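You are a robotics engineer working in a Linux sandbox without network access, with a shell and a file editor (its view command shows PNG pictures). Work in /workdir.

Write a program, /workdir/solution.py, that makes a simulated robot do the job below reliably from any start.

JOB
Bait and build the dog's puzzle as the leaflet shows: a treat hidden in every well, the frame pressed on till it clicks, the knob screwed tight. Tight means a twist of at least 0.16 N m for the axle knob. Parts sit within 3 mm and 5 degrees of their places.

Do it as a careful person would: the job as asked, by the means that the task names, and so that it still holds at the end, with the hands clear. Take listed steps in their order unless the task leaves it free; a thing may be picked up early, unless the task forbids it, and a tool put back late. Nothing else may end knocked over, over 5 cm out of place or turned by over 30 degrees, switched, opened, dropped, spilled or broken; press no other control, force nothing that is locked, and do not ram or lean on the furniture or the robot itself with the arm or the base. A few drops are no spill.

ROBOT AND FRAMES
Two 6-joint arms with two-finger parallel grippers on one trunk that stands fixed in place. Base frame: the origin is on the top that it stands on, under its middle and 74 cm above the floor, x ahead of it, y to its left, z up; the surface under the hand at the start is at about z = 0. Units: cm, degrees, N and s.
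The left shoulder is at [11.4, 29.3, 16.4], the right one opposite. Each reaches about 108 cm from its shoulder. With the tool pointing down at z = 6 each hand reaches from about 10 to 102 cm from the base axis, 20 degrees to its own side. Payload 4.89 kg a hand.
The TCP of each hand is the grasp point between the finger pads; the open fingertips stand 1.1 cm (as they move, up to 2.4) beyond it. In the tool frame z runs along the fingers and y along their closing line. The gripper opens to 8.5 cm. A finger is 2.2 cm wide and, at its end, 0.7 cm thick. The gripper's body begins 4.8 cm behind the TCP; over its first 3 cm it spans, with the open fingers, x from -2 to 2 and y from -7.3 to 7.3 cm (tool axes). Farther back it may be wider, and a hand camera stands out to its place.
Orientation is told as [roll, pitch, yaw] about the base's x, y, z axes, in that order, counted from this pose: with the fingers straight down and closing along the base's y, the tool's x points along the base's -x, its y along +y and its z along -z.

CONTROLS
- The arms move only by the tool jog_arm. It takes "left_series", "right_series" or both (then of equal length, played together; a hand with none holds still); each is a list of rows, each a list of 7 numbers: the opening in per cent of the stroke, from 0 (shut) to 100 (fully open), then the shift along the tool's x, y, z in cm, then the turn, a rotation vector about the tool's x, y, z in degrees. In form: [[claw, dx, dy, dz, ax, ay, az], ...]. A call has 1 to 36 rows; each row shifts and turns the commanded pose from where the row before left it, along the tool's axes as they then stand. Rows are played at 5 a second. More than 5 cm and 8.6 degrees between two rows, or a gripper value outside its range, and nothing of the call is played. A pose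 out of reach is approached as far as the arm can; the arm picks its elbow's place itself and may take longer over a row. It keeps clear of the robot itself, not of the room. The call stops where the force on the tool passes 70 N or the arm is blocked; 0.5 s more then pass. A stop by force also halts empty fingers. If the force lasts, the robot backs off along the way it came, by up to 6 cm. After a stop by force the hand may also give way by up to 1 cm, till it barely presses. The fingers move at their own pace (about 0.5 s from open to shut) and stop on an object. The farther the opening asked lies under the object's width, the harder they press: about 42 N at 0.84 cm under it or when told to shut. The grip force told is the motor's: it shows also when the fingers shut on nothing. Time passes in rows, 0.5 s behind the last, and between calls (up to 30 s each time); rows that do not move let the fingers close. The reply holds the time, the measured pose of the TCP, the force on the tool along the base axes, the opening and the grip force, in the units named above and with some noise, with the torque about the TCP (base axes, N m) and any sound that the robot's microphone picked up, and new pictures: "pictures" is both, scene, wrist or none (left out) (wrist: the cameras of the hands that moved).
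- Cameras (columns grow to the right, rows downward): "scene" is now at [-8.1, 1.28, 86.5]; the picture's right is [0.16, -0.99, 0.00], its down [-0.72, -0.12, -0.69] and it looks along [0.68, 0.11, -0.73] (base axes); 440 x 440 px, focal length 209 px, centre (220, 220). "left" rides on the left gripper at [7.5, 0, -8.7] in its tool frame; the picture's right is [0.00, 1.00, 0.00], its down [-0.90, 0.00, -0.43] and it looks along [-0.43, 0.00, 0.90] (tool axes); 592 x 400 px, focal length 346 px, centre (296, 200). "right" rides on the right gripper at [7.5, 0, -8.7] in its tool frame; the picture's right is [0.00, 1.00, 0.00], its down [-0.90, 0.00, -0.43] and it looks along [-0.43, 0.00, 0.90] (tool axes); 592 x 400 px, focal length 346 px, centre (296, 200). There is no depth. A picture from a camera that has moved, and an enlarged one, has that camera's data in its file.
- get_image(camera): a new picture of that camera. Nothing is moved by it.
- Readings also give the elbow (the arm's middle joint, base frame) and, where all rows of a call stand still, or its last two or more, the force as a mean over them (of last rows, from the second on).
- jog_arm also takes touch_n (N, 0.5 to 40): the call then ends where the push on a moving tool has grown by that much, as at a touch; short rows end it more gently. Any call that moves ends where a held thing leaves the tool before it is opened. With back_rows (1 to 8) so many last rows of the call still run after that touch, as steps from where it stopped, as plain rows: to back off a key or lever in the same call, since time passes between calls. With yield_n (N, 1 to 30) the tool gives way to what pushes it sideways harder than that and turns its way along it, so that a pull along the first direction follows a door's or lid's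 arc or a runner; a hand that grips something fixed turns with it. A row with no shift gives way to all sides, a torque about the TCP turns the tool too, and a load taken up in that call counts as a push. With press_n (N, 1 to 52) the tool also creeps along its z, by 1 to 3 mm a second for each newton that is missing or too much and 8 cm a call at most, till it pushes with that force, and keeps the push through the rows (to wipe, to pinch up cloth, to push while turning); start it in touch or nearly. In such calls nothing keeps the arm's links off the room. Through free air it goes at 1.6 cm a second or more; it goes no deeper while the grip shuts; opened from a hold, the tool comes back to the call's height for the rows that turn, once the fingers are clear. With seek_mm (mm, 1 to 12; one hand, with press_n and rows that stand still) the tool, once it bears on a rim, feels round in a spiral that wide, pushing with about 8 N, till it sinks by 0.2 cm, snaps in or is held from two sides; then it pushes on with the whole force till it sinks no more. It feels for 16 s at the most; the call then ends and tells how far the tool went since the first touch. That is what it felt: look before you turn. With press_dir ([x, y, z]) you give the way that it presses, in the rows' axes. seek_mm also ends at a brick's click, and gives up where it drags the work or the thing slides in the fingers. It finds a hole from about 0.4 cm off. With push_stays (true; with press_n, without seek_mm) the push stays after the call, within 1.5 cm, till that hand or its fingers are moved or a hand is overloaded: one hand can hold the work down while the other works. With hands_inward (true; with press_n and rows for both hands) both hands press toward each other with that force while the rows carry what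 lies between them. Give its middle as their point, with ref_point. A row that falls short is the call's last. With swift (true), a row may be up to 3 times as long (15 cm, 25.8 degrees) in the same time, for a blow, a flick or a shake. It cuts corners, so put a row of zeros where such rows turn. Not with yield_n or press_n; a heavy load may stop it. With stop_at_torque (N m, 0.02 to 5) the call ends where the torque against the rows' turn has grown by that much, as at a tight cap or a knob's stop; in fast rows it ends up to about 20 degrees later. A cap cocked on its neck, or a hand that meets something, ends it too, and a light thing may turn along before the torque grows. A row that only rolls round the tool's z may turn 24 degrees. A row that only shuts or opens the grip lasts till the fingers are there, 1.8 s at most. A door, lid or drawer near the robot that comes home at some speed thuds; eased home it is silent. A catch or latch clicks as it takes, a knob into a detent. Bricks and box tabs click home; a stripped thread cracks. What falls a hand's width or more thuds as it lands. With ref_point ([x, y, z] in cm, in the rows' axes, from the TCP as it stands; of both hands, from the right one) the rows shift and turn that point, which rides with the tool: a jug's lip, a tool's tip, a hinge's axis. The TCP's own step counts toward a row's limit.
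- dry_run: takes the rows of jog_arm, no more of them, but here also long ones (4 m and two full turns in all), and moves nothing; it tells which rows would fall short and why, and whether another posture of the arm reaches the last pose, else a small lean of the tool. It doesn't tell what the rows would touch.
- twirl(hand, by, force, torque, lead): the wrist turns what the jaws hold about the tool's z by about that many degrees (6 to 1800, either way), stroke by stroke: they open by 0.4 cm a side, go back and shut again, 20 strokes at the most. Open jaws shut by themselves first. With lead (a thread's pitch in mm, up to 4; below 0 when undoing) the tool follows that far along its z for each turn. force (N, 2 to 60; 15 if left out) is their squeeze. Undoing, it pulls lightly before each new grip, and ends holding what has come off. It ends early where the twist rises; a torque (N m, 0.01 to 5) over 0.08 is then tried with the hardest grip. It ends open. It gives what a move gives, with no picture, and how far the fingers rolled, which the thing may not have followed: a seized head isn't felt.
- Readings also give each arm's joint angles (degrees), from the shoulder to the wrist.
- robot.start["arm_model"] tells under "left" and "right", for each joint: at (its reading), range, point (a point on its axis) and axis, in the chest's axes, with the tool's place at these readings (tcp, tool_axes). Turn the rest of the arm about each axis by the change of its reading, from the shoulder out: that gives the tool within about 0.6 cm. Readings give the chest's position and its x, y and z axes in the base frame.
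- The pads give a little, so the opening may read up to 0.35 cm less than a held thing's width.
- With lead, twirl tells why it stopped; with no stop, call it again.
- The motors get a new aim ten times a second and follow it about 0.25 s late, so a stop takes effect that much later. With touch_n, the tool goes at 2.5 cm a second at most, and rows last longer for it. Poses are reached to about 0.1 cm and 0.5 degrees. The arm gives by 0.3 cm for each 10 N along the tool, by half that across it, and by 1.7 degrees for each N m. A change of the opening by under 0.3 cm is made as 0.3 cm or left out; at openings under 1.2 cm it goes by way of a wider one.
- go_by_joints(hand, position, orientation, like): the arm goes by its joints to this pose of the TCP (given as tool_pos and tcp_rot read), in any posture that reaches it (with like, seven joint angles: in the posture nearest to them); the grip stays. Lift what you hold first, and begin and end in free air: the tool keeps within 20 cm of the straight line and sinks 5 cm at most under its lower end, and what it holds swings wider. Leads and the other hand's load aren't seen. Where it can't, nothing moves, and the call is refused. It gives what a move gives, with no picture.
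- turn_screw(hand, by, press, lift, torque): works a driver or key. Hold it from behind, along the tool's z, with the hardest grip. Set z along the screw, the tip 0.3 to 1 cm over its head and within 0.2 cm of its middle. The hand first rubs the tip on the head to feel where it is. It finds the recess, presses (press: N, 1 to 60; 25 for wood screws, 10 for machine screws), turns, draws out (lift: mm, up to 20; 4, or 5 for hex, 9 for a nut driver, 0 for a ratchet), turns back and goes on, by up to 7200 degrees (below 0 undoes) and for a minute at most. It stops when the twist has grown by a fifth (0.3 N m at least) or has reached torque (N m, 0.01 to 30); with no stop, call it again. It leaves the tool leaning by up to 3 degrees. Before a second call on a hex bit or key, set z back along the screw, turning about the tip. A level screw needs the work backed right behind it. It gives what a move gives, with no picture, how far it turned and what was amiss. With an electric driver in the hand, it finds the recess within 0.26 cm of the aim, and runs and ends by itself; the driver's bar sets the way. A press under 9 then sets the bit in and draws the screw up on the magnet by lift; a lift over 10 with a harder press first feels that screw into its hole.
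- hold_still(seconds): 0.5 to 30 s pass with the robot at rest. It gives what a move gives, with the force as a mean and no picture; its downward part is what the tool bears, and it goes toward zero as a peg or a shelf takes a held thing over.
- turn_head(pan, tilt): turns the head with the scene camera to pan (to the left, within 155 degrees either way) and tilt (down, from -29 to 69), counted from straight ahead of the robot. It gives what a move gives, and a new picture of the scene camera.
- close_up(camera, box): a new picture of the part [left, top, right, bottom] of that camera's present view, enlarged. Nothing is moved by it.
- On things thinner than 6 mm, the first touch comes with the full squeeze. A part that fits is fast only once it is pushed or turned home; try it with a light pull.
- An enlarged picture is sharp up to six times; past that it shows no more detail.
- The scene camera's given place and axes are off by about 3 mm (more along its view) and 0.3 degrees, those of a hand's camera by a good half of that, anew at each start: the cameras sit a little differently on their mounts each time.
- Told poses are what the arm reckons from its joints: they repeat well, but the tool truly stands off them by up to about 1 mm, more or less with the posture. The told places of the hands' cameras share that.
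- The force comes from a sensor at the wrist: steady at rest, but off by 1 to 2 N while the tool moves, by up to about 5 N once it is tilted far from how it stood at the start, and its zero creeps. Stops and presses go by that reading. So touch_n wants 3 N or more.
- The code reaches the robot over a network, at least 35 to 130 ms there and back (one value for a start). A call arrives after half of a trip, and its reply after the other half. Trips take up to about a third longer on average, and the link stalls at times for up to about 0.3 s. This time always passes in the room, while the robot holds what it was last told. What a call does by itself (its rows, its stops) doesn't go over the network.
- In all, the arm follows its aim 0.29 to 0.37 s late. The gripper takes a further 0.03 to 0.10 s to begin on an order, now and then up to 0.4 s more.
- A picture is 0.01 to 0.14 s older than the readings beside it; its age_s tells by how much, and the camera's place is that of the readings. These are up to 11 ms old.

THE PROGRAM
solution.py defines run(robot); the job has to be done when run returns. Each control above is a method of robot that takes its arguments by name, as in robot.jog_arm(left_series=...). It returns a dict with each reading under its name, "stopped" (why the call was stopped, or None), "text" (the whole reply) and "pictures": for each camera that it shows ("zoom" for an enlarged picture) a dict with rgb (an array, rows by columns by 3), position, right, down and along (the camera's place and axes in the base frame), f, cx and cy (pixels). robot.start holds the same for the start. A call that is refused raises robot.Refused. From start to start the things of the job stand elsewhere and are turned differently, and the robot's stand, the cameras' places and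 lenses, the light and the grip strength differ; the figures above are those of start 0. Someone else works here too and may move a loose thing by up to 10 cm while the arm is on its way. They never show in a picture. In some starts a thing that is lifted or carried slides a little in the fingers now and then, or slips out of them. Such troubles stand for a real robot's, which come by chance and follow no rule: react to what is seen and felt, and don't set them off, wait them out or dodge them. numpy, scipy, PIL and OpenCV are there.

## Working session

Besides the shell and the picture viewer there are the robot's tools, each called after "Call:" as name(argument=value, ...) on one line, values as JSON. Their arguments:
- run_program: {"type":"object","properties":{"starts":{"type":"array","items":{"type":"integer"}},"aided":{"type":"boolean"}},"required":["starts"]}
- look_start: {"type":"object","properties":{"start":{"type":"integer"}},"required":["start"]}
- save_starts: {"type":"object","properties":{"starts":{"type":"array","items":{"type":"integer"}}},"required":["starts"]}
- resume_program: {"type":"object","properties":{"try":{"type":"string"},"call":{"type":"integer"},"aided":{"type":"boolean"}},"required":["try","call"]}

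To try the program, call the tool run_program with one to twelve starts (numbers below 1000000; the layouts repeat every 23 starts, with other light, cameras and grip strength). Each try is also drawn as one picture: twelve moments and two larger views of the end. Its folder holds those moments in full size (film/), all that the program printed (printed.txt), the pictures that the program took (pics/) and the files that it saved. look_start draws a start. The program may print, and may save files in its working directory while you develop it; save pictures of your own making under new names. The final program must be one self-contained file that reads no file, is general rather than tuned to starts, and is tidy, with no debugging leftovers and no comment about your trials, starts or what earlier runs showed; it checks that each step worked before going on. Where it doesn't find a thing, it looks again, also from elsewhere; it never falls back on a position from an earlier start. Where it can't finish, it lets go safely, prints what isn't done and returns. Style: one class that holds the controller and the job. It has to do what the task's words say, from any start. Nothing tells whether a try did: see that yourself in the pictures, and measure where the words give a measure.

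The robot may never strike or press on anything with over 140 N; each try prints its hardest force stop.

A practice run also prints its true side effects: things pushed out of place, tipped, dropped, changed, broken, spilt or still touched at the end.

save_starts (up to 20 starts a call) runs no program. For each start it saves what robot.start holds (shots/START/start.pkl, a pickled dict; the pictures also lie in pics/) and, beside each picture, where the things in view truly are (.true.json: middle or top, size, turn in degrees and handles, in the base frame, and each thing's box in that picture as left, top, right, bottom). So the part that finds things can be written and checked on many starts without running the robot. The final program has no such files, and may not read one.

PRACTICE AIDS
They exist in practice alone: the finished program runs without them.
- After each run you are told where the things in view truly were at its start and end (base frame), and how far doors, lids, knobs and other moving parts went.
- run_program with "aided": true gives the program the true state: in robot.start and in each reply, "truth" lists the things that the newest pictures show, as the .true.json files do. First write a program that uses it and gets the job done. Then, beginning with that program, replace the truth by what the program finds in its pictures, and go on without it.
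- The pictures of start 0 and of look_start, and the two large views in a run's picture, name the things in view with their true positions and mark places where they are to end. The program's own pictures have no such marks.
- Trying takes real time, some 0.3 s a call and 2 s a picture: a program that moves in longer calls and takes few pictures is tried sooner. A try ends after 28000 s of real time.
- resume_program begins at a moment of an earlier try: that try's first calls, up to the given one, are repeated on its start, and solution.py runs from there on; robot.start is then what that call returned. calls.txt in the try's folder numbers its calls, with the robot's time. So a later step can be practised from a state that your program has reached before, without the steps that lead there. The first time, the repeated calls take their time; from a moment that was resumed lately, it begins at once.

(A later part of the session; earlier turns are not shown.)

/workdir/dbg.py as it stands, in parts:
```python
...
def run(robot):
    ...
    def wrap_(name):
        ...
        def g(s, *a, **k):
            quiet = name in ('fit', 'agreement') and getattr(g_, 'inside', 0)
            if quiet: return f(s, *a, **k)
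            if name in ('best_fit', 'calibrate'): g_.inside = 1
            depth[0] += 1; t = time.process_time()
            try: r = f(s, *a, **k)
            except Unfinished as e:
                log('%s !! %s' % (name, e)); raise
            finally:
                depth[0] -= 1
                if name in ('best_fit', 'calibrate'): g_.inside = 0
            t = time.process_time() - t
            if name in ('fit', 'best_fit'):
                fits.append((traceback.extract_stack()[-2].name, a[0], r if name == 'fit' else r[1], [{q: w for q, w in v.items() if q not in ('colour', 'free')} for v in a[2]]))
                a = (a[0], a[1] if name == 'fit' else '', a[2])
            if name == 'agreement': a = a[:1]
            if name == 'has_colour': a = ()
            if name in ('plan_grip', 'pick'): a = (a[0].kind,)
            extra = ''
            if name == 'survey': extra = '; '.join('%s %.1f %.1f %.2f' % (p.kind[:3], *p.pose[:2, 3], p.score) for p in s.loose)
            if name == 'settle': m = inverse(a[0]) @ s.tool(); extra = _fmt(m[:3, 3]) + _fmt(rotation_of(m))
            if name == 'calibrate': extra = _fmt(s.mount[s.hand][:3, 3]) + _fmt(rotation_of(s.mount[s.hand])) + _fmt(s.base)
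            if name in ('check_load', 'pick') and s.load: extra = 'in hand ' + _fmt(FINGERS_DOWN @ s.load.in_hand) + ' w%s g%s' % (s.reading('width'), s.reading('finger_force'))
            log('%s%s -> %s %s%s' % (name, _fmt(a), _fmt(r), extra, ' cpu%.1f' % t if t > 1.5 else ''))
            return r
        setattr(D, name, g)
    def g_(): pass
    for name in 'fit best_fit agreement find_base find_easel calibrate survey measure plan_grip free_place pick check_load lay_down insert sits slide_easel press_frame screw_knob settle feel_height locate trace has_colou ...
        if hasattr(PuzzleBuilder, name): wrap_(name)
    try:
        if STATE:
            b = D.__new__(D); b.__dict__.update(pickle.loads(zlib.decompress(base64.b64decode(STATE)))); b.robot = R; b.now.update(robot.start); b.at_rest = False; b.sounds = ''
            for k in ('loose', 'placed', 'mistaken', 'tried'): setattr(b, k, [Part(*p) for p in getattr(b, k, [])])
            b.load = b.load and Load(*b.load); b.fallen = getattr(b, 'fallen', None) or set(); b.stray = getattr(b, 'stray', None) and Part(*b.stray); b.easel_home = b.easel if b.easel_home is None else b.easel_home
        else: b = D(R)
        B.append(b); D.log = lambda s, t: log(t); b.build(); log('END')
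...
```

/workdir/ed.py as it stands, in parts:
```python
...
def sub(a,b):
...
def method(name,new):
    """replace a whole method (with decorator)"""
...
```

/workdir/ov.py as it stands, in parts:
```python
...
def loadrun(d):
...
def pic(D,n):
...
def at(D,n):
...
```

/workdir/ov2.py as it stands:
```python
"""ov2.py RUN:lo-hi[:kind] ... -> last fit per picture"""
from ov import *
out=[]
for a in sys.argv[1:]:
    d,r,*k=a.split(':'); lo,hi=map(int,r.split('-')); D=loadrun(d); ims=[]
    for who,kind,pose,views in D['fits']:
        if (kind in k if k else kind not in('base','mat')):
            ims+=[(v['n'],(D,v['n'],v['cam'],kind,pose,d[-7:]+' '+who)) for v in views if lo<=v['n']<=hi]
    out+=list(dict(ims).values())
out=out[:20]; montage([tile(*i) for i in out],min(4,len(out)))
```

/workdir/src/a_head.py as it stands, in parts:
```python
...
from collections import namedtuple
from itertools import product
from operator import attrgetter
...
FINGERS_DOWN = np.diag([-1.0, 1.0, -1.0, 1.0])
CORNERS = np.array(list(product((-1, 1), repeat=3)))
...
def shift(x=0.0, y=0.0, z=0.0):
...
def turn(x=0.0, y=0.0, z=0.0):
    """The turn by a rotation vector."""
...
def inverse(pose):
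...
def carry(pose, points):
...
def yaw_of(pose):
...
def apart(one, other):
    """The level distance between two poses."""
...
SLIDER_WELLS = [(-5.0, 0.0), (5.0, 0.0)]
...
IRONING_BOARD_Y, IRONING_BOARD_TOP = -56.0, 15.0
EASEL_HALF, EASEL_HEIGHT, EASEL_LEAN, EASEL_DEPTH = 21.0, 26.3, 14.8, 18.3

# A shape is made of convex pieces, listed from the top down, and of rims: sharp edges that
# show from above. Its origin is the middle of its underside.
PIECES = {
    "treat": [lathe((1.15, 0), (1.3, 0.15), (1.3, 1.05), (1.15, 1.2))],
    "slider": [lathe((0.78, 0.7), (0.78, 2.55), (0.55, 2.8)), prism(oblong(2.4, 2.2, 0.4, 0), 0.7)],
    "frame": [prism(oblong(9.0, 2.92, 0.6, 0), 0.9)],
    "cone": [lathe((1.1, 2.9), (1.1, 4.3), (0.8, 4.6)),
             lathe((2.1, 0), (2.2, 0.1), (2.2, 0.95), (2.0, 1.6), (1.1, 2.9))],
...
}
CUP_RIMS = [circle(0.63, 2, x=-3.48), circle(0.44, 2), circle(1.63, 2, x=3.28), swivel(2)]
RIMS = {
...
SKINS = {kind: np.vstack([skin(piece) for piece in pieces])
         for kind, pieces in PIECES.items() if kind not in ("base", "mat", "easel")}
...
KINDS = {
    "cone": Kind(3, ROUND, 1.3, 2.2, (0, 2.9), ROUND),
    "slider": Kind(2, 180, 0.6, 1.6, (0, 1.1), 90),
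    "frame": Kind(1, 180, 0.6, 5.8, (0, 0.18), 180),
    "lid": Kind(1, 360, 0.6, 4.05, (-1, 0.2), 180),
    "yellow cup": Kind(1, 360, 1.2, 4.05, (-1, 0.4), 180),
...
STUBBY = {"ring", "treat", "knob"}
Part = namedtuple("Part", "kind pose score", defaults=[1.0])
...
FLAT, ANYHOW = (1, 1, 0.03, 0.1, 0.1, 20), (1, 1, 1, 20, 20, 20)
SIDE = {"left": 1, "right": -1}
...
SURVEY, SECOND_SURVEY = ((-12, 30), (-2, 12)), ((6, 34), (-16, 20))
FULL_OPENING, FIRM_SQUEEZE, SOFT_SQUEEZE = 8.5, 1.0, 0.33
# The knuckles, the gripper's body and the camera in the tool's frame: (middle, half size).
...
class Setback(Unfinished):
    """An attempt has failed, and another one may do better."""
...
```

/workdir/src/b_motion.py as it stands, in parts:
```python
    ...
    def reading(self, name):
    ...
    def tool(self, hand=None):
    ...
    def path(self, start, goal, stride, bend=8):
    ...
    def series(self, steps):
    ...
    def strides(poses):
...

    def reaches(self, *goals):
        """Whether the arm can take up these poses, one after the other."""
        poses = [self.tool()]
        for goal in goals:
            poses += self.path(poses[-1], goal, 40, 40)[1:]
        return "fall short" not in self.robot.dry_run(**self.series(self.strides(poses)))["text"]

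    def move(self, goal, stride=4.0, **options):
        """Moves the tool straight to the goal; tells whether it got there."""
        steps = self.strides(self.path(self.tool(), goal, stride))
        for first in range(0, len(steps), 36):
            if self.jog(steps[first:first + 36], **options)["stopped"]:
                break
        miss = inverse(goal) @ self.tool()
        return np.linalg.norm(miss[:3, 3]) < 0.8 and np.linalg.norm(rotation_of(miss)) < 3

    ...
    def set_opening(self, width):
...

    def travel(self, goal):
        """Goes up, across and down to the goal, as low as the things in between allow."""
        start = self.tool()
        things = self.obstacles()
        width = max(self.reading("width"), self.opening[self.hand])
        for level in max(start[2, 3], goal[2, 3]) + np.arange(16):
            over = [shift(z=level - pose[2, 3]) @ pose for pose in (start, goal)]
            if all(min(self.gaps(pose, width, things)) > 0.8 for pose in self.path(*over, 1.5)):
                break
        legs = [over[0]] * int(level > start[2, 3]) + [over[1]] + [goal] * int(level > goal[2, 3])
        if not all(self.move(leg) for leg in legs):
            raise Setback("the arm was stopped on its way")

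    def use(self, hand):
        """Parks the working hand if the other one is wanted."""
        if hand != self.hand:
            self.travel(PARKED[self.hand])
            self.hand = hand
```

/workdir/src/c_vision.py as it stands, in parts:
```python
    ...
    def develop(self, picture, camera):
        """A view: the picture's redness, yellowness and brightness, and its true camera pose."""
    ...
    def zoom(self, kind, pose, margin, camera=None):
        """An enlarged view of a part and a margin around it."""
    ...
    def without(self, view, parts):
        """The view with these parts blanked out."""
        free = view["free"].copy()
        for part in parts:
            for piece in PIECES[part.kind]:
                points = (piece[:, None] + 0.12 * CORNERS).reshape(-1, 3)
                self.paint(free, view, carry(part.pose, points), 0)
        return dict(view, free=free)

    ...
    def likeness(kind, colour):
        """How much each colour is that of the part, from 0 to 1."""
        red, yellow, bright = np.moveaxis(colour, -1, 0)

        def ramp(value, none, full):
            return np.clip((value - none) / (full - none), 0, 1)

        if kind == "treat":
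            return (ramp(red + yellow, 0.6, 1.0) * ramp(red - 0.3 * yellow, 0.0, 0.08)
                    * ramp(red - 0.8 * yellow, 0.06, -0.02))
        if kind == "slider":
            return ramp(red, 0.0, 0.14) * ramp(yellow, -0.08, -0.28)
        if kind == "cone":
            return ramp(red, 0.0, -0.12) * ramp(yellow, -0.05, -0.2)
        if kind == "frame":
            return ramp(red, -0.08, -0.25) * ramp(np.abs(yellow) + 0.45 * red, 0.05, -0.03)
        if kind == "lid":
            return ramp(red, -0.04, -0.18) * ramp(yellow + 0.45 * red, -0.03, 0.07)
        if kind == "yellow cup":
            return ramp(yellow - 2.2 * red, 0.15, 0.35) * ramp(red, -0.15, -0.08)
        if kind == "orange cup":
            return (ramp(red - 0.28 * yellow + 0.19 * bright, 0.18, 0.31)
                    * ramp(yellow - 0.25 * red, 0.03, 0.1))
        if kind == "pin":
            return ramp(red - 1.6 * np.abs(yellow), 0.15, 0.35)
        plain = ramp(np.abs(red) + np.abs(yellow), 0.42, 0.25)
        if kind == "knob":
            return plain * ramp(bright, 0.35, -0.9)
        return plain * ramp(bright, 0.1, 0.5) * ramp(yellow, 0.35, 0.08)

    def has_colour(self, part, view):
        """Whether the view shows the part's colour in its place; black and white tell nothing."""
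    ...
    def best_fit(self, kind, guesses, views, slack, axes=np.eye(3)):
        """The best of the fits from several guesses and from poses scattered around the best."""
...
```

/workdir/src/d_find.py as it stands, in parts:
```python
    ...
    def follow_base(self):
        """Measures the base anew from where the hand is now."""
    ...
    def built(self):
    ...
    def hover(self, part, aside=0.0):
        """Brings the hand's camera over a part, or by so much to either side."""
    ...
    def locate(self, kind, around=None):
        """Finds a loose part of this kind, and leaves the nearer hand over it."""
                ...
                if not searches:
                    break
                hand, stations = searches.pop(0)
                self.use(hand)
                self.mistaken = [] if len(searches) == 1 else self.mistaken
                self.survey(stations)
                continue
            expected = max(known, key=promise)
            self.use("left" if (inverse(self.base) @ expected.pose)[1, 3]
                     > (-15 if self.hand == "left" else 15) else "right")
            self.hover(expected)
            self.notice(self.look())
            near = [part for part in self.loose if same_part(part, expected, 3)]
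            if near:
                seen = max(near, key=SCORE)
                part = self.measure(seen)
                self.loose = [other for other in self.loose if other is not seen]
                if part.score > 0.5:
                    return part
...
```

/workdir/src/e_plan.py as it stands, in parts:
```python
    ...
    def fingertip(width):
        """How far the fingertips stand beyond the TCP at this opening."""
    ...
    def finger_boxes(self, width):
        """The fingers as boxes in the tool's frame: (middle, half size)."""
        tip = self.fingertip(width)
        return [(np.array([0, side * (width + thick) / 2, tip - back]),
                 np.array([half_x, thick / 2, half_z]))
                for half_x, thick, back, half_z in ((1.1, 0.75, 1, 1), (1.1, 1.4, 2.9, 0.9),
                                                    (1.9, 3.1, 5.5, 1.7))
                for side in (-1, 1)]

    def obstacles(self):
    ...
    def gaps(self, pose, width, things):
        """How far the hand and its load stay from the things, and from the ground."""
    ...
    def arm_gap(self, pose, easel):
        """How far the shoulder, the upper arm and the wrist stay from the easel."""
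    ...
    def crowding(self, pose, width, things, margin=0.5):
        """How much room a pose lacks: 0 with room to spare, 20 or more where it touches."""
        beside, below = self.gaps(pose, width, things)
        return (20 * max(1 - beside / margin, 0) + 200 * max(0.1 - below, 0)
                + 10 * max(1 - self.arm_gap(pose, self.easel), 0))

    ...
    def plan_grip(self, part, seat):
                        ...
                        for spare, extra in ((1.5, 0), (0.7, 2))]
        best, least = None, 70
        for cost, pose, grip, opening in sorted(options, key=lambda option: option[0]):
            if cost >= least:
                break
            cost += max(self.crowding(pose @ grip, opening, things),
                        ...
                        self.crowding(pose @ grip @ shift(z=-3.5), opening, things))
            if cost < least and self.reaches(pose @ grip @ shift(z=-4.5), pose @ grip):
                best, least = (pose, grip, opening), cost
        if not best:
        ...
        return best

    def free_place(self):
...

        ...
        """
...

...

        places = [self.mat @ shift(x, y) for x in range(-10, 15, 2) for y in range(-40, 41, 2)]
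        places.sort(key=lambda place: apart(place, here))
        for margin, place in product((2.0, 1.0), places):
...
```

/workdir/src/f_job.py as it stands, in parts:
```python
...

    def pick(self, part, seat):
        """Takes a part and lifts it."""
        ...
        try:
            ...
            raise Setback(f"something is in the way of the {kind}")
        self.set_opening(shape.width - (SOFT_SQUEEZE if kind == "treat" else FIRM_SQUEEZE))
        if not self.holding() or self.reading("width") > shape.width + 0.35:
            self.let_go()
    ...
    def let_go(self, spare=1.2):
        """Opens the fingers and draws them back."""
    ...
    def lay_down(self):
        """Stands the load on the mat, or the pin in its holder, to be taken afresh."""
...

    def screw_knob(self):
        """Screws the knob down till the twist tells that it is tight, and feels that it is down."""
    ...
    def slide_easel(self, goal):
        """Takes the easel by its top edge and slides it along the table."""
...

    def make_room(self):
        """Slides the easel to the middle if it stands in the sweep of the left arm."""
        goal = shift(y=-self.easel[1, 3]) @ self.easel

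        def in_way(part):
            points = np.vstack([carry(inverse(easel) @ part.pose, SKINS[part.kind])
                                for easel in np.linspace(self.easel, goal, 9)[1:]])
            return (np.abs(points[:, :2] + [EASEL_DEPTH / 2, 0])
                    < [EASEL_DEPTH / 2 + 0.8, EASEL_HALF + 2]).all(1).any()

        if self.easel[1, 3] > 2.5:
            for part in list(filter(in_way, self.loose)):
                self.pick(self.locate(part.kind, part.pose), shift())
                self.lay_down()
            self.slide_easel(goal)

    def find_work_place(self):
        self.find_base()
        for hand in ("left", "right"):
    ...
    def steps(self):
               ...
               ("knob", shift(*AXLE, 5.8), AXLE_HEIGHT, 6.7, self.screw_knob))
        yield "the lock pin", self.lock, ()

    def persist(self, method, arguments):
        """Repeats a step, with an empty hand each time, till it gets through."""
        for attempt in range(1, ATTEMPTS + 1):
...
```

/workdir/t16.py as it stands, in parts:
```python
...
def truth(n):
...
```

```bash
cd /workdir
cat > e4.py <<'E'
from ed import *
sub("from itertools import product","from itertools import product, takewhile")
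sub("FULL_OPENING, FIRM_SQUEEZE, SOFT_SQUEEZE = 8.5, 1.0, 0.33","FULL_OPENING, FIRM_SQUEEZE, GENTLE_FORCE = 8.5, 1.0, 2.4")
sub('''    def reaches(self, *goals):''','''    def short_of_easel(self, poses):
        """The poses of a path up to where the arm would meet the easel."""
        if self.easel is None:
            return poses
        least = min(self.arm_gap(poses[0], self.easel) - 0.02, -0.2)
        return list(takewhile(lambda pose: self.arm_gap(pose, self.easel) > least, poses))

    def reaches(self, *goals):''')
sub('''        return "fall short" not in self.robot.dry_run(**self.series(self.strides(poses)))["text"]''',
'''        if len(self.short_of_easel(poses)) < len(poses):
            return False
        return "fall short" not in self.robot.dry_run(**self.series(self.strides(poses)))["text"]''')
sub("steps = self.strides(self.path(self.tool(), goal, stride))","steps = self.strides(self.short_of_easel(self.path(self.tool(), goal, stride)))")
method('travel','''
    def travel(self, goal):
        """Goes up, across and down to the goal, as low as the things in between allow."""
        start, things = self.tool(), self.obstacles()
        width = max(self.reading("width"), self.opening[self.hand])

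        def clear(one, other):
            return all(min(self.gaps(pose, width, things)) > 0.8
                       for pose in self.path(one, other, 1.5))

        for level in max(start[2, 3], goal[2, 3]) + np.arange(16):
            up, across = (shift(z=level - pose[2, 3]) @ pose for pose in (start, goal))
            if clear(up, across):
                break
        legs = [up] * int(level > start[2, 3]) + [across] + [goal] * int(level > goal[2, 3])
        for leg, after in zip(legs, legs[1:] + [None]):
            if not self.move(leg) and (after is None or not clear(self.tool(), after)):
                raise Setback("the arm was stopped on its way")
''')
sub('''            self.use("left" if (inverse(self.base) @ expected.pose)[1, 3]
                     > (-15 if self.hand == "left" else 15) else "right")
''','''            self.use("left" if expected.pose[1, 3] + 4 * SIDE[self.hand] > 0 else "right")
''')
sub("+ 10 * max(1 - self.arm_gap(pose, self.easel), 0))","+ 15 * max(1.2 - self.arm_gap(pose, self.easel), 0))")
sub("((1.1, 0.75, 1, 1), (1.1, 1.4, 2.9, 0.9),","((1.1, 0.8, 0.5, 0.5), (1.1, 1.35, 2.4, 1.4),")
sub('''            if cost < least and self.reaches(pose @ grip @ shift(z=-4.5), pose @ grip):''',
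'''            if cost < least and self.reaches(*(pose @ grip @ shift(z=z) for z in (-4.5, 0.7))):''')
sub('''        places.sort(key=lambda place: apart(place, here))''','''        places.sort(key=lambda place: apart(place, here) - 3 * min(SIDE[self.hand] * place[1, 3], 0))''')
sub('''        self.set_opening(shape.width - (SOFT_SQUEEZE if kind == "treat" else FIRM_SQUEEZE))
''','''        if kind == "treat":
            self.close_gently(shape.width)
        else:
            self.set_opening(shape.width - FIRM_SQUEEZE)
''')
sub('''    def pick(self, part, seat):''','''    def close_gently(self, width):
        """Shuts the fingers on a soft thing, a little tighter each time, till they just hold."""
        for squeeze in np.arange(0.1, 0.42, 0.05):
            self.set_opening(width + 0.35)
            self.set_opening(width - squeeze)
            if self.reading("finger_force") > GENTLE_FORCE:
                return

    def pick(self, part, seat):''')
method('shows','''
    def inspect(self, kind, seat, aside, play=(0,)):
        """Measures a part in its seat, or shifted from there along x by one of `play`."""
        self.hover(Part(kind, self.base @ seat), aside)
        self.follow_base()
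        goal = self.base @ seat
        above = [part for part in self.built()
                 if part.kind in {"axle", "knob", "frame"} - {kind} and kind != "knob"]
        view = self.without(self.zoom(kind, goal, 1.5 + max(play)), above)
        seen = self.best_fit(kind, [goal @ shift(x) for x in play], [view], FLAT)
        sure = seen.score > (0.55 if kind in STUBBY else 0.45) and self.has_colour(seen, view)
        return seen.pose if sure else None

    def shows(self, kind, seat, aside):
        pose = self.inspect(kind, seat, aside)
        if pose is None:
            return False
        miss = inverse(self.base @ seat) @ pose
        return (np.hypot(*miss[:2, 3]) < (0.5 if kind == "treat" else 0.3)
                and (KINDS[kind].symmetry < 180 or abs(yaw_of(miss)) < 4))
''')
sub('''    def screw_knob(self):''','''    def centre_slider(self, well):
        """Slides a slider back over its well if it has been knocked along its channel."""
        pose = self.inspect("slider", shift(*well), 0, play=(-3, -1.5, 0, 1.5, 3))
        if pose is None:
            raise Setback("a slider isn't in sight")
        goal = self.base @ shift(*well)
        if apart(pose, goal) > 0.25:
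            grip = (shift(z=1.9 + self.fingertip(1.6)) @ turn(z=-90 * SIDE[self.hand])
                    @ FINGERS_DOWN)
            self.opening[self.hand] = 3.0
            self.travel(shift(z=3) @ pose @ grip)
            self.move(pose @ grip, 0.4, touch_n=5)
            self.set_opening(1.3)
            self.move(shift(*(goal - pose)[:2, 3]) @ self.tool(), 0.2, touch_n=6)
            self.let_go()
            raise Setback("a slider doesn't stay over its well")

    def screw_knob(self):''')
sub('''        yield "the lock pin", self.lock, ()
''','''        yield "the lock pin", self.lock, ()
        for well in SLIDER_WELLS:
            yield "a last check of a slider", self.centre_slider, (well,)
''')
method('make_room','''
    def make_room(self):
        """Slides the easel out of the sweep of the shoulders, after clearing its way."""
        x, y = self.easel[:2, 3]
        goal = shift(max(EASEL_CLEAR_X - x, 0), -y) @ self.easel

        def in_way(part):
            points = np.vstack([carry(inverse(easel) @ part.pose, SKINS[part.kind])
                                for easel in np.linspace(self.easel, goal, 9)[1:]])
            return (np.abs(points[:, :2] + [EASEL_DEPTH / 2, 0])
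                    < [EASEL_DEPTH / 2 + 0.8, EASEL_HALF + 2]).all(1).any()

        if abs(y) > 0.3 + (x - EASEL_CLEAR_X) / 2:
            for part in list(filter(in_way, self.loose)):
                self.pick(self.locate(part.kind, part.pose), shift())
                self.lay_down()
            self.slide_easel(goal)
''')
sub('''EASEL_HALF, EASEL_HEIGHT, EASEL_LEAN, EASEL_DEPTH = 21.0, 26.3, 14.8, 18.3
''','''EASEL_HALF, EASEL_HEIGHT, EASEL_LEAN, EASEL_DEPTH = 21.0, 26.3, 14.8, 18.3
EASEL_CLEAR_X = 28.5    # with its foot this far straight ahead, both shoulders swing past it
''')
E
python3 e4.py; sed -i 's/locate trace has_colour/locate trace has_colour close_gently/; s/if name in (.check_load., .pick.) and s.load: extra/if name == "close_gently": extra = str([(r[2][s.hand + "_width"], r[2][s.hand + "_finger_force"]) for k, r in R.replies.items() if k > n0][1::2])\n            if name in ("check_load", "pick") and s.load: extra/; s/depth\[0\] += 1; t = time.process_time()/depth[0] += 1; t = time.process_time(); n0 = R.n/' dbg.py; python3 mk.py; awk 'length>100' src/*.py; python3 - <<'E'
import sys; sys.argv=['x']
from t16 import *
for n in (4,10):
    print(n,[(t['name'].split()[-1],t['centre'][:2]) for t in truth(n) if t['centre'][0]<37 and 'leaflet' not in t['name'] and abs(t['centre'][1])<60])
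E
```

```text
        places.sort(key=lambda place: apart(place, here) - 3 * min(SIDE[self.hand] * place[1, 3], 0))
4 [('ring', [34.3, -23.8]), ('slider', [28.8, 44.2]), ('cone', [36.0, 34.0]), ('cone', [29.7, 52.6])]
10 [('cone', [36.9, 27.8]), ('cone', [33.5, 47.8])]
```

```bash
cd /workdir && cat > e5.py <<'E'
from ed import *
sub('''        places.sort(key=lambda place: apart(place, here) - 3 * min(SIDE[self.hand] * place[1, 3], 0))''','''        places.sort(key=lambda at: apart(at, here) + 3 * max(-SIDE[self.hand] * at[1, 3], 0))''')
sub('''CUP_RIMS = [''','''# What a part hides in a picture: of the frame, only its bars.
MASKS = dict(PIECES, frame=[(x, y, 0.45) + CORNERS * (*half, 0.45) for side in (-1, 1)
                            for x, y, half in ((8 * side, 0, (1, 2.9)), (0, 2.3 * side, (9, 0.6)))])
CUP_RIMS = [''')
sub('''            for piece in PIECES[part.kind]:
                points = (piece''','''            for piece in MASKS[part.kind]:
                points = (piece''')
E
python3 e5.py; python3 mk.py; cat > t18.py <<'E'
from ov import *
ims=[]
for d in ('017_start23','017_start36','017_start42','017_start43'):
    D=loadrun(d)
    for who,kind,pose,views in D['fits']:
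        if who=='shows' and kind=='frame':
            n=views[0]['n']; b=at(D,n); v=b.develop(pic(D,n),views[0]['cam'])
            v=b.without(v,[p for p in b.built() if p.kind in('axle','knob','frame')])
            for w in SLIDER_WELLS:
                g=b.base@shift(*w); s=b.best_fit('slider',[g@shift(x) for x in(-3,-1.5,0,1.5,3)],[v],FLAT); print(d,(inverse(g)@s.pose)[:3,3],round(s.score,2),b.has_colour(s,v))
E
python3 t18.py
```

```text
017_start23 [-0.01  0.02 -0.  ] 0.84 True
017_start23 [-0.   -0.02  0.  ] 0.63 True
017_start36 [-0.05  0.07 -0.  ] 0.8 True
017_start36 [1.97 0.04 0.  ] 0.49 True
017_start42 [ 0.02  0.   -0.  ] 0.81 True
017_start42 [-0.  0.  0.] 0.52 True
017_start43 [-0.06  0.   -0.  ] 0.8 True
017_start43 [1.69 0.08 0.  ] 0.45 True
```

```bash
cd /workdir && sed -i 's/; print(d,(inv/; ims.append(tile(D,n,views[0]["cam"],"slider",s.pose,d,W=592)) if w[0]>0 else 0; print(d,round(b.agreement("slider",b.fit("slider",g,[v],FLAT,(.3,.2,.1,.05)),[v]),2),(inv/' t18.py && echo 'montage(ims,2)' >> t18.py && python3 t18.py
```

```text
017_start23 0.84 [-0.01  0.02 -0.  ] 0.84 True
017_start23 0.63 [-0.   -0.02  0.  ] 0.63 True
017_start36 0.8 [-0.05  0.07 -0.  ] 0.8 True
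017_start36 0.3 [1.97 0.04 0.  ] 0.49 True
017_start42 0.81 [ 0.02  0.   -0.  ] 0.81 True
017_start42 0.49 [-0.  0.  0.] 0.52 True
017_start43 0.8 [-0.06  0.   -0.  ] 0.8 True
017_start43 0.32 [1.69 0.08 0.  ] 0.45 True
```

View /workdir/pics/z1.png

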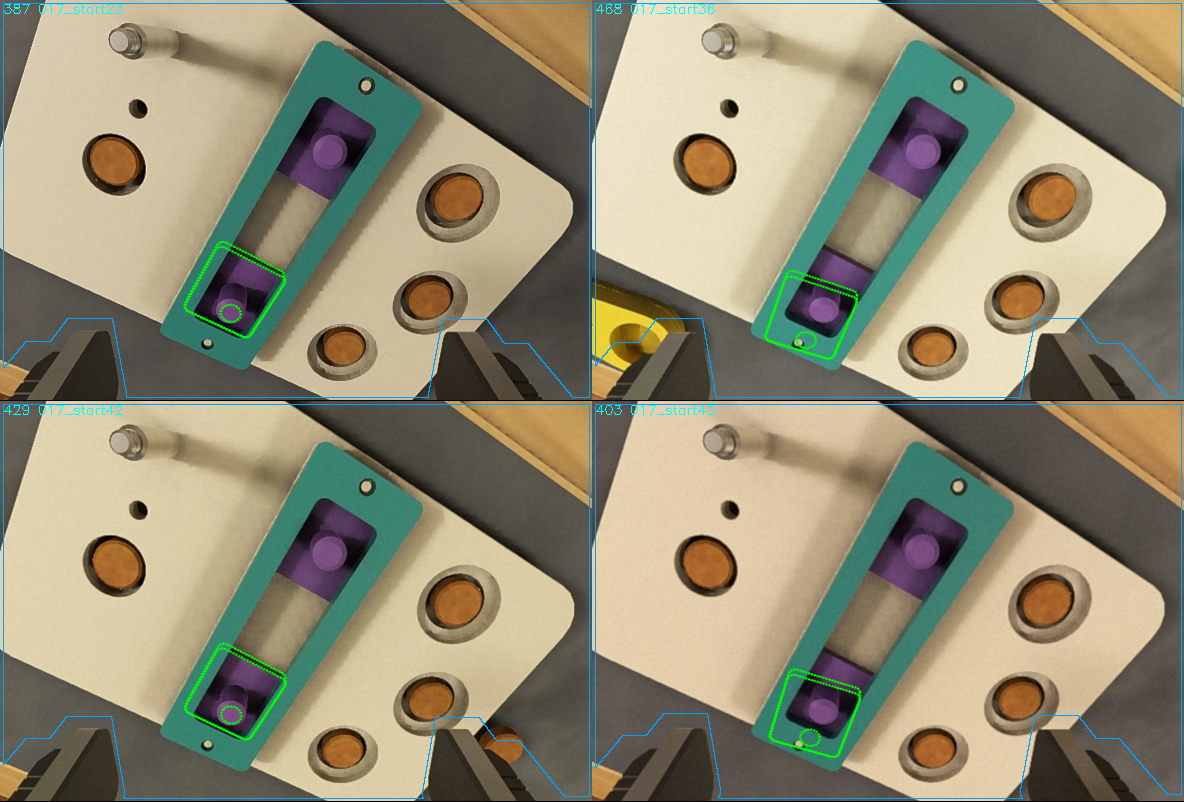

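```bash
cd /workdir && cat > e6.py <<'E'
from ed import *
method('centre_slider','''
    def centre_slider(self, well):
        """Slides a slider back over its well if a falling part has knocked it along."""
        if not self.fallen:
            return
        inward = -np.sign(well[0])
        pose = self.inspect("slider", shift(*well), 0, play=inward * np.arange(0, 5, 1.5))
        if pose is None:
            raise Setback("a slider isn't in sight")
        goal = self.base @ shift(*well)
        if inward * (inverse(goal) @ pose)[0, 3] > 0.25:
            grip = (shift(z=1.9 + self.fingertip(1.6)) @ turn(z=-90 * SIDE[self.hand])
                    @ FINGERS_DOWN)
            self.opening[self.hand] = 3.0
            self.travel(shift(z=3) @ pose @ grip)
            self.move(pose @ grip, 0.4, touch_n=5)
            self.set_opening(1.3)
            self.move(shift(*(goal - pose)[:2, 3]) @ self.tool(), 0.2, touch_n=6)
            self.let_go()
            raise Setback("a slider doesn't stay over its well")
''')
sub("1.5 + max(play))","1.5 + np.ptp(play))")
E
python3 e6.py; sed -i 's/has_colour close_gently/has_colour close_gently inspect/' dbg.py; python3 mk.py
```

```text
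(no output)
```

Call:
run_program(starts=[37,24,27,33,40,44])

```text
start 37: the program ran to its end; ended at 1148 s after 927 calls; force stops 0; side effects: sniff treat broken; picture: runs/018_start37/film.png
truly, at the start (base frame, cm): swivel cup middle [49.2, -36.1, 1.8], turned -172.0 degrees; swivel cup middle [43.8, -22.5, 2.0], turned 90.0 degrees; swivel lid middle [43.8, -14.5, 1.5], turned 90.0 degrees; lock pin middle [55.5, -15.5, 5.1], turned 90.0 degrees; puzzle slider middle [49.5, 32.0, 2.4], turned 90.0 degrees; puzzle slider middle [49.5, 41.5, 2.4], turned 90.0 degrees; hiding cone middle [41.0, 29.0, 3.3], turned 90.0 degrees; hiding cone middle [42.7, 39.1, 3.3], turned -176.0 degrees; hiding cone middle [41.0, 45.4, 3.3], turned 90.0 degrees; round dog treat middle [57.8, 28.0, 1.6], turned 90.0 degrees; round dog treat middle [57.5, 34.0, 1.6], turned 90.0 degrees; round dog treat middle [49.4, 49.2, 1.6], turned -138.0 degrees; round dog treat middle [65.7, 28.4, 1.6], turned -115.0 degrees; round dog treat middle [63.8, 34.3, 1.6], turned 90.0 degrees; round dog treat middle [63.1, 48.3, 1.6], turned 68.0 degrees; axle knob middle [57.1, -36.3, 1.3], turned 27.0 degrees
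truly, at the end (base frame, cm): swivel cup middle [48.7, -0.9, 4.2], turned 90.0 degrees; swivel cup middle [48.6, -1.0, 6.2], turned 90.0 degrees; swivel lid middle [43.8, -14.5, 1.5], turned 90.0 degrees; spacer ring middle [35.4, -23.6, 1.0], turned 152.0 degrees; lock pin middle [55.5, -15.5, 5.1], turned 90.0 degrees; puzzle slider middle [45.1, 8.0, 4.6], turned 90.0 degrees; puzzle slider middle [55.1, 8.0, 4.6], turned 90.0 degrees; hiding cone middle [55.8, 16.2, 4.8], turned 75.0 degrees; hiding cone middle [50.0, 18.8, 4.8], turned 154.0 degrees; hiding cone middle [44.2, 16.2, 4.8], turned 44.0 degrees; round dog treat middle [49.4, 49.3, 1.6], turned -139.0 degrees; axle knob middle [57.1, -36.3, 1.3], turned 27.0 degrees; slider frame middle [50.0, 8.0, 4.4], turned 90.0 degrees; dog puzzle leaflet middle [22.0, 14.8, 13.3], turned 88.0 degrees; dog puzzle base middle [50.0, 8.0, 5.7], turned 90.0 degrees
Stopped: no loose treat is in sight. Not done: a treat in the yellow cup; the lid; the spacer ring; the knob; the lock pin; a last check of a slider; a last check of a slider.

start 24: the program ran to its end; ended at 1461 s after 1128 calls; force stops 0; side effects: none; picture: runs/018_start24/film.png
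truly, at the start (base frame, cm): swivel cup middle [42.1, -35.1, 2.0], turned -104.0 degrees; swivel cup middle [43.8, -27.5, 2.0], turned 90.0 degrees; swivel lid middle [45.7, -18.5, 1.5], turned 66.0 degrees; spacer ring middle [46.3, -42.1, 0.4], turned 106.0 degrees; lock pin middle [55.5, -20.5, 5.1], turned 90.0 degrees; puzzle slider middle [49.7, 28.6, 2.4], turned -151.0 degrees; puzzle slider middle [36.8, 28.3, 2.4], turned 37.0 degrees; hiding cone middle [34.9, 8.9, 3.0], turned 95.0 degrees; hiding cone middle [37.6, 35.9, 3.3], turned -58.0 degrees; hiding cone middle [43.0, 43.8, 3.3], turned -169.0 degrees; round dog treat middle [49.2, 47.2, 1.3], turned 180.0 degrees; round dog treat middle [57.5, 29.0, 1.6], turned 90.0 degrees; round dog treat middle [57.2, 35.0, 1.6], turned 90.0 degrees; round dog treat middle [35.1, 43.8, 1.1], turned 113.0 degrees; round dog treat middle [63.8, 29.3, 1.6], turned 90.0 degrees; round dog treat middle [69.8, 43.4, 1.6], turned -71.0 degrees
truly, at the end (base frame, cm): swivel cup middle [48.4, -6.1, 4.2], turned 89.0 degrees; swivel cup middle [48.4, -6.1, 6.2], turned 89.0 degrees; swivel lid middle [48.4, -6.1, 7.7], turned 89.0 degrees; spacer ring middle [44.6, -6.0, 8.6], turned -152.0 degrees; lock pin middle [48.1, -6.1, 6.3], turned 105.0 degrees; puzzle slider middle [54.8, 3.0, 4.6], turned -90.0 degrees; puzzle slider middle [44.8, 3.0, 4.6], turned 90.0 degrees; hiding cone middle [55.7, 11.2, 4.8], turned 96.0 degrees; hiding cone middle [50.0, 13.7, 4.8], turned -88.0 degrees; hiding cone middle [44.1, 11.2, 4.8], turned 147.0 degrees; round dog treat middle [51.4, -6.1, 6.4], turned 59.0 degrees; axle knob middle [44.6, -6.0, 10.2], turned -112.0 degrees; slider frame middle [49.9, 3.0,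 4.4], turned 90.0 degrees; dog puzzle leaflet middle [18.2, 10.1, 13.3], turned 89.0 degrees

start 27: the program ran to its end; ended at 762 s after 661 calls; force stops 0; side effects: none; picture: runs/018_start27/film.png
truly, at the start (base frame, cm): swivel cup middle [46.8, -28.7, 2.0], turned -89.0 degrees; swivel cup middle [38.8, -17.5, 2.0], turned 90.0 degrees; swivel lid middle [38.8, -9.5, 1.5], turned 90.0 degrees; lock pin middle [50.5, -10.5, 5.1], turned 90.0 degrees; puzzle slider middle [28.8, 44.2, 2.0], turned -132.0 degrees; puzzle slider middle [44.5, 46.5, 2.4], turned 90.0 degrees; hiding cone middle [36.0, 34.0, 3.3], turned 90.0 degrees; hiding cone middle [41.7, 40.4, 3.3], turned -178.0 degrees; hiding cone middle [29.7, 52.6, 3.0], turned -151.0 degrees; round dog treat middle [48.0, 33.6, 1.6], turned -167.0 degrees; round dog treat middle [52.5, 39.0, 1.6], turned 90.0 degrees; round dog treat middle [43.5, 52.8, 1.6], turned -132.0 degrees; round dog treat middle [58.1, 12.5, 1.6], turned -6.0 degrees; round dog treat middle [58.8, 39.3, 1.6], turned 90.0 degrees; round dog treat middle [47.2, 38.3, 1.6], turned 53.0 degrees; axle knob middle [56.5, -29.4, 2.1], turned 87.0 degrees
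truly, at the end (base frame, cm): swivel cup middle [46.8, -28.7, 2.0], turned -89.0 degrees; swivel cup middle [38.8, -17.5, 2.0], turned 90.0 degrees; swivel lid middle [38.8, -9.5, 1.5], turned 90.0 degrees; spacer ring middle [34.3, -23.8, 1.4], turned 47.0 degrees; lock pin middle [50.5, -10.5, 5.1], turned 90.0 degrees; puzzle slider middle [50.0, 13.0, 4.6], turned -90.0 degrees; puzzle slider middle [40.0, 13.0, 4.6], turned 90.0 degrees; hiding cone middle [50.8, 21.2, 4.8], turned 61.0 degrees; hiding cone middle [45.0, 23.8, 4.8], turned 152.0 degrees; hiding cone middle [39.1, 21.2, 4.8], turned 177.0 degrees; round dog treat middle [43.5, 52.8, 1.6], turned -132.0 degrees; round dog treat middle [46.6, 4.0, 2.4], turned 29.0 degrees; round dog treat middle [63.8, 53.0, 1.6], turned -18.0 degrees; axle knob middle [56.5, -29.4, 2.1], turned 87.0 degrees; slider frame middle [45.0, 13.0, 4.4], turned 90.0 degrees; dog puzzle base middle [45.0, 13.0, 5.7], turned 90.0 degrees
Stopped: no loose orange cup is in sight. Not done: the orange cup; a treat in the orange cup; the yellow cup; a treat in the yellow cup; the lid; the spacer ring; the knob; the lock pin; a last check of a slider; a last check of a slider.

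start 33: the program ran to its end; ended at 1316 s after 939 calls; force stops 0; side effects: none; picture: runs/018_start33/film.png
truly, at the start (base frame, cm): swivel cup middle [46.5, -35.7, 1.9], turned 120.0 degrees; swivel cup middle [43.8, -22.5, 2.0], turned 90.0 degrees; swivel lid middle [43.8, -14.5, 1.5], turned 90.0 degrees; lock pin middle [55.5, -15.5, 5.1], turned 90.0 degrees; puzzle slider middle [49.5, 32.0, 2.4], turned 90.0 degrees; puzzle slider middle [48.0, 40.3, 2.4], turned 118.0 degrees; hiding cone middle [36.9, 27.8, 3.3], turned -77.0 degrees; hiding cone middle [33.5, 47.8, 2.7], turned 8.0 degrees; hiding cone middle [41.4, 48.8, 3.3], turned -64.0 degrees; round dog treat middle [57.8, 28.0, 1.6], turned 90.0 degrees; round dog treat middle [49.3, 47.5, 1.6], turned -5.0 degrees; round dog treat middle [41.4, 34.3, 1.6], turned 103.0 degrees; round dog treat middle [56.6, 47.8, 1.6], turned -166.0 degrees; round dog treat middle [69.3, 7.4, 1.6], turned 24.0 degrees; round dog treat middle [39.9, 40.1, 1.6], turned 6.0 degrees; round dog treat middle [64.4, 40.3, 1.6], turned 90.0 degrees
truly, at the end (base frame, cm): swivel cup middle [48.4, -1.1, 4.2], turned 89.0 degrees; swivel cup middle [48.4, -1.1, 6.2], turned 88.0 degrees; swivel lid middle [48.4, -1.1, 7.7], turned 88.0 degrees; spacer ring middle [44.6, -1.0, 8.6], turned -100.0 degrees; lock pin middle [48.1, -1.0, 6.3], turned 105.0 degrees; puzzle slider middle [44.9, 8.0, 4.6], turned 90.0 degrees; puzzle slider middle [54.9, 7.9, 4.6], turned 90.0 degrees; hiding cone middle [55.7, 16.2, 4.8], turned -92.0 degrees; hiding cone middle [44.1, 16.2, 4.8], turned -6.0 degrees; hiding cone middle [50.0, 18.8, 4.8], turned -110.0 degrees; round dog treat middle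 [51.3, -1.1, 6.4], turned -113.0 degrees; axle knob middle [44.6, -1.0, 10.2], turned -78.0 degrees; slider frame middle [49.9, 8.0, 4.4], turned 90.0 degrees; dog puzzle leaflet middle [20.5, 5.6, 13.3], turned 94.0 degrees; dog puzzle base middle [49.9, 8.0, 5.7], turned 90.0 degrees

start 40: the program ran to its end; ended at 1033 s after 875 calls; force stops 0; side effects: sniff treat broken; sniff treat broken; picture: runs/018_start40/film.png
truly, at the start (base frame, cm): swivel cup middle [39.2, -46.2, 1.8], turned -152.0 degrees; swivel cup middle [45.8, -34.4, 2.0], turned 72.0 degrees; swivel lid middle [43.8, -24.5, 1.5], turned 90.0 degrees; spacer ring middle [55.5, -33.0, 1.4], turned 90.0 degrees; lock pin middle [55.5, -25.5, 5.1], turned 90.0 degrees; puzzle slider middle [49.5, 22.0, 2.4], turned 90.0 degrees; puzzle slider middle [49.5, 31.5, 2.4], turned 90.0 degrees; hiding cone middle [41.0, 19.0, 3.3], turned 90.0 degrees; hiding cone middle [41.0, 27.2, 3.3], turned 90.0 degrees; hiding cone middle [37.9, 36.4, 3.3], turned -176.0 degrees; round dog treat middle [57.8, 18.0, 1.6], turned 90.0 degrees; round dog treat middle [49.2, 39.1, 1.6], turned -45.0 degrees; round dog treat middle [57.8, 36.0, 1.6], turned 90.0 degrees; round dog treat middle [61.3, 41.7, 1.2], turned 77.0 degrees; round dog treat middle [63.8, 24.3, 1.6], turned 90.0 degrees; round dog treat middle [64.4, 30.3, 1.6], turned 90.0 degrees
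truly, at the end (base frame, cm): swivel cup middle [48.6, -11.1, 4.2], turned 90.0 degrees; swivel cup middle [45.8, -34.4, 2.0], turned 72.0 degrees; swivel lid middle [43.8, -24.5, 1.5], turned 90.0 degrees; spacer ring middle [55.5, -33.0, 1.4], turned 90.0 degrees; lock pin middle [55.5, -25.5, 5.1], turned 90.0 degrees; puzzle slider middle [45.0, -2.0, 4.6], turned 90.0 degrees; puzzle slider middle [55.0, -2.0, 4.6], turned 90.0 degrees; hiding cone middle [55.8, 6.2, 4.8], turned 72.0 degrees; hiding cone middle [50.0, 8.8, 4.8], turned 76.0 degrees; hiding cone middle [44.2, 6.2, 4.8], turned 139.0 degrees; round dog treat middle [49.2, 39.0, 1.6], turned -46.0 degrees; round dog treat middle [61.3, 41.7, 1.2], turned 75.0 degrees; axle knob middle [53.5, -43.3, 2.1], turned -51.0 degrees; slider frame middle [50.0, -2.0, 4.4], turned -90.0 degrees; dog puzzle leaflet middle [18.6, 2.2, 13.3], turned 81.0 degrees
Stopped: no loose treat is in sight. Not done: a treat in the orange cup; the yellow cup; a treat in the yellow cup; the lid; the spacer ring; the knob; the lock pin; a last check of a slider; a last check of a slider.

start 44: the program ran to its end; ended at 797 s after 731 calls; force stops 0; side effects: none; picture: runs/018_start44/film.png
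truly, at the start (base frame, cm): swivel cup middle [45.9, -35.6, 1.9], turned -11.0 degrees; swivel cup middle [60.8, -37.4, 1.0], turned 87.0 degrees; swivel lid middle [43.8, -14.5, 1.5], turned 90.0 degrees; lock pin middle [55.5, -15.5, 5.1], turned 90.0 degrees; puzzle slider middle [34.3, 35.6, 2.0], turned 98.0 degrees; puzzle slider middle [49.5, 41.5, 2.4], turned 90.0 degrees; hiding cone middle [41.0, 29.0, 3.3], turned 90.0 degrees; hiding cone middle [49.0, 32.2, 3.3], turned 52.0 degrees; round dog treat middle [68.3, 8.1, 1.6], turned 82.0 degrees; round dog treat middle [57.8, 46.0, 1.6], turned 90.0 degrees; round dog treat middle [57.9, 28.7, 1.6], turned 64.0 degrees; round dog treat middle [63.8, 34.3, 1.6], turned 90.0 degrees; round dog treat middle [64.4, 40.3, 1.6], turned 90.0 degrees; round dog treat middle [66.5, 49.2, 1.6], turned -85.0 degrees; axle knob middle [51.9, -24.8, 2.1], turned 84.0 degrees; slider frame middle [64.5, -22.0, 1.5], turned 180.0 degrees
truly, at the end (base frame, cm): swivel cup middle [48.6, -1.0, 4.2], turned 90.0 degrees; swivel cup middle [60.8, -37.4, 1.0], turned 87.0 degrees; swivel lid middle [43.8, -14.5, 1.5], turned 90.0 degrees; spacer ring middle [36.8, -28.1, 1.4], turned -108.0 degrees; lock pin middle [55.5, -15.5, 5.1], turned 90.0 degrees; puzzle slider middle [54.9, 8.0, 4.6], turned 90.0 degrees; puzzle slider middle [45.0, 8.0, 4.6], turned 90.0 degrees; hiding cone middle [55.8, 16.2, 4.8], turned 75.0 degrees; hiding cone middle [50.0, 18.8, 4.8], turned 37.0 degrees; hiding cone middle [44.1, 16.1, 4.8], turned 126.0 degrees; round dog treat middle [51.5, -1.0, 4.4], turned -96.0 degrees; axle knob middle [51.9, -24.8, 2.1], turned 84.0 degrees; slider frame middle [50.0, 8.0, 4.4], turned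 90.0 degrees; dog puzzle leaflet middle [22.6, 0.1, 13.3], turned 84.0 degrees; dog puzzle base middle [50.0, 8.0, 5.7], turned 90.0 degrees
Stopped: there is no room to take the yellow cup. Not done: the yellow cup; a treat in the yellow cup; the lid; the spacer ring; the knob; the lock pin; a last check of a slider; a last check of a slider.
```

```bash
cd /workdir
for s in 37 40 24 33 27 44; do echo "--- $s"; grep close_gently runs/018_start$s/log.txt | sed 's/close_gently(2.60) -> None//' | cut -c1-150 | head -11; done
```

```text
--- 37
  92  126.2   [(2.56, 1.5), (2.52, 2.5)]
 129  166.4   [(2.56, 1.5), (2.52, 3.4)]
 166  206.8   [(2.56, 1.8), (2.52, 3.4)]
 205  249.6   [(2.56, 1.3), (2.52, 2.3), (2.52, 3.6)]
 252  299.7   [(2.52, 0.5), (2.48, 1.6), (2.48, 3.4)]
 275  331.9   [(2.52, 2.5)]
 322  388.2   [(2.52, 1.5), (2.52, 1.0), (2.39, 0.0), (2.32, 0.1), (2.32, 0.0), (2.2, 0.0), (2.2, 0.0)]
 341  409.8   [(2.52, 1.5), (2.52, 2.7)]
 718  869.8   [(2.52, 1.7), (2.52, 3.4)]
 742  898.8   [(2.52, 1.6), (2.52, 2.7)]
--- 40
  83  105.7   [(2.56, 1.4), (2.52, 2.2), (2.52, 3.2)]
 130  152.8   [(2.52, 0.6), (2.52, 1.9), (2.48, 2.9)]
 169  201.1   [(2.56, 1.5), (2.48, 6.1)]
 216  254.1   [(2.56, 1.7), (2.52, 2.4), (2.4, 0.1), (2.32, 0.1), (2.32, 0.0), (2.28, 2.4), (2.28, 2.5)]
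 253  294.8   [(2.52, 1.5), (2.52, 2.9)]
 290  337.8   [(2.56, 0.7), (2.52, 2.6)]
 336  392.0   [(2.56, 1.1), (2.52, 1.7), (2.64, 0.0), (2.32, 0.1), (2.32, 0.0), (2.24, 0.0), (2.24, 0.2)]
 370  432.5   [(2.52, 1.2), (2.52, 1.0), (2.76, 0.1), (2.36, 0.1), (2.28, 0.1), (2.28, 0.0), (2.2, 0.8)]
 391  458.5   [(2.52, 0.8), (2.48, 2.3), (2.48, 3.6)]
--- 24
  91  118.4   [(2.56, 2.4), (2.52, 3.7)]
 130  159.2   [(2.56, 1.5), (2.52, 2.1), (3.19, 3.2)]
 149  179.9   [(2.56, 0.9), (2.52, 3.4)]
 186  219.2   [(2.52, 2.2), (2.52, 3.1)]
 228  264.2   [(2.56, 1.4), (2.52, 2.6)]
 253  292.9   [(2.56, 1.3), (2.52, 2.7)]
 297  343.1   [(2.56, 0.4), (2.52, 2.1), (2.48, 3.5)]
 323  375.0   [(2.56, 1.7), (2.52, 2.3), (2.52, 3.5)]
 365  423.4   [(2.52, 1.7), (2.44, 6.4)]
 389  452.0   [(2.56, 1.4), (2.52, 2.6)]
 704  819.1   [(2.56, 1.7), (2.52, 3.0)]
--- 33
  90  118.1   [(2.56, 1.1), (2.52, 2.6)]
 127  157.3   [(2.56, 2.4), (2.52, 3.3)]
 164  196.3   [(2.56, 2.3), (2.52, 2.6)]
 201  237.4   [(2.52, 1.6), (2.52, 2.6)]
 238  280.5   [(2.56, 1.5), (2.52, 2.9)]
 277  325.6   [(2.52, 0.8), (2.52, 2.4), (2.48, 3.3)]
 614  731.6   [(2.56, 1.5), (2.56, 3.1)]
 690  826.9   [(2.52, 1.8), (2.52, 3.1)]
--- 27
  94  121.3   [(2.57, 0.9), (2.51, 1.7), (2.51, 3.1)]
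 135  163.9   [(2.57, 1.5), (2.57, 2.2), (2.51, 2.8)]
 174  205.8   [(2.57, 1.1), (2.51, 2.3), (2.51, 2.8)]
 211  245.7   [(2.57, 0.8), (2.51, 2.6)]
 254  294.8   [(2.57, 0.8), (2.51, 1.9), (2.51, 1.8), (2.43, 2.2), (2.43, 2.6)]
 291  338.3   [(2.57, 1.6), (2.51, 2.6)]
--- 44
  81  105.9   [(2.57, 0.5), (2.54, 2.0), (2.54, 2.8)]
 120  146.5   [(2.57, 1.1), (2.57, 2.1), (2.54, 2.9)]
 154  180.9   [(2.57, 1.6), (2.54, 3.1)]
 193  223.3   [(2.57, 0.4), (2.54, 2.3), (2.5, 3.4)]
 233  269.3   [(2.57, 1.9), (2.54, 1.6), (2.54, 2.8)]
 272  314.0   [(2.57, 0.8), (2.54, 2.1), (2.54, 3.1)]
 658  728.0   [(2.57, 1.6), (2.54, 3.3)]
```

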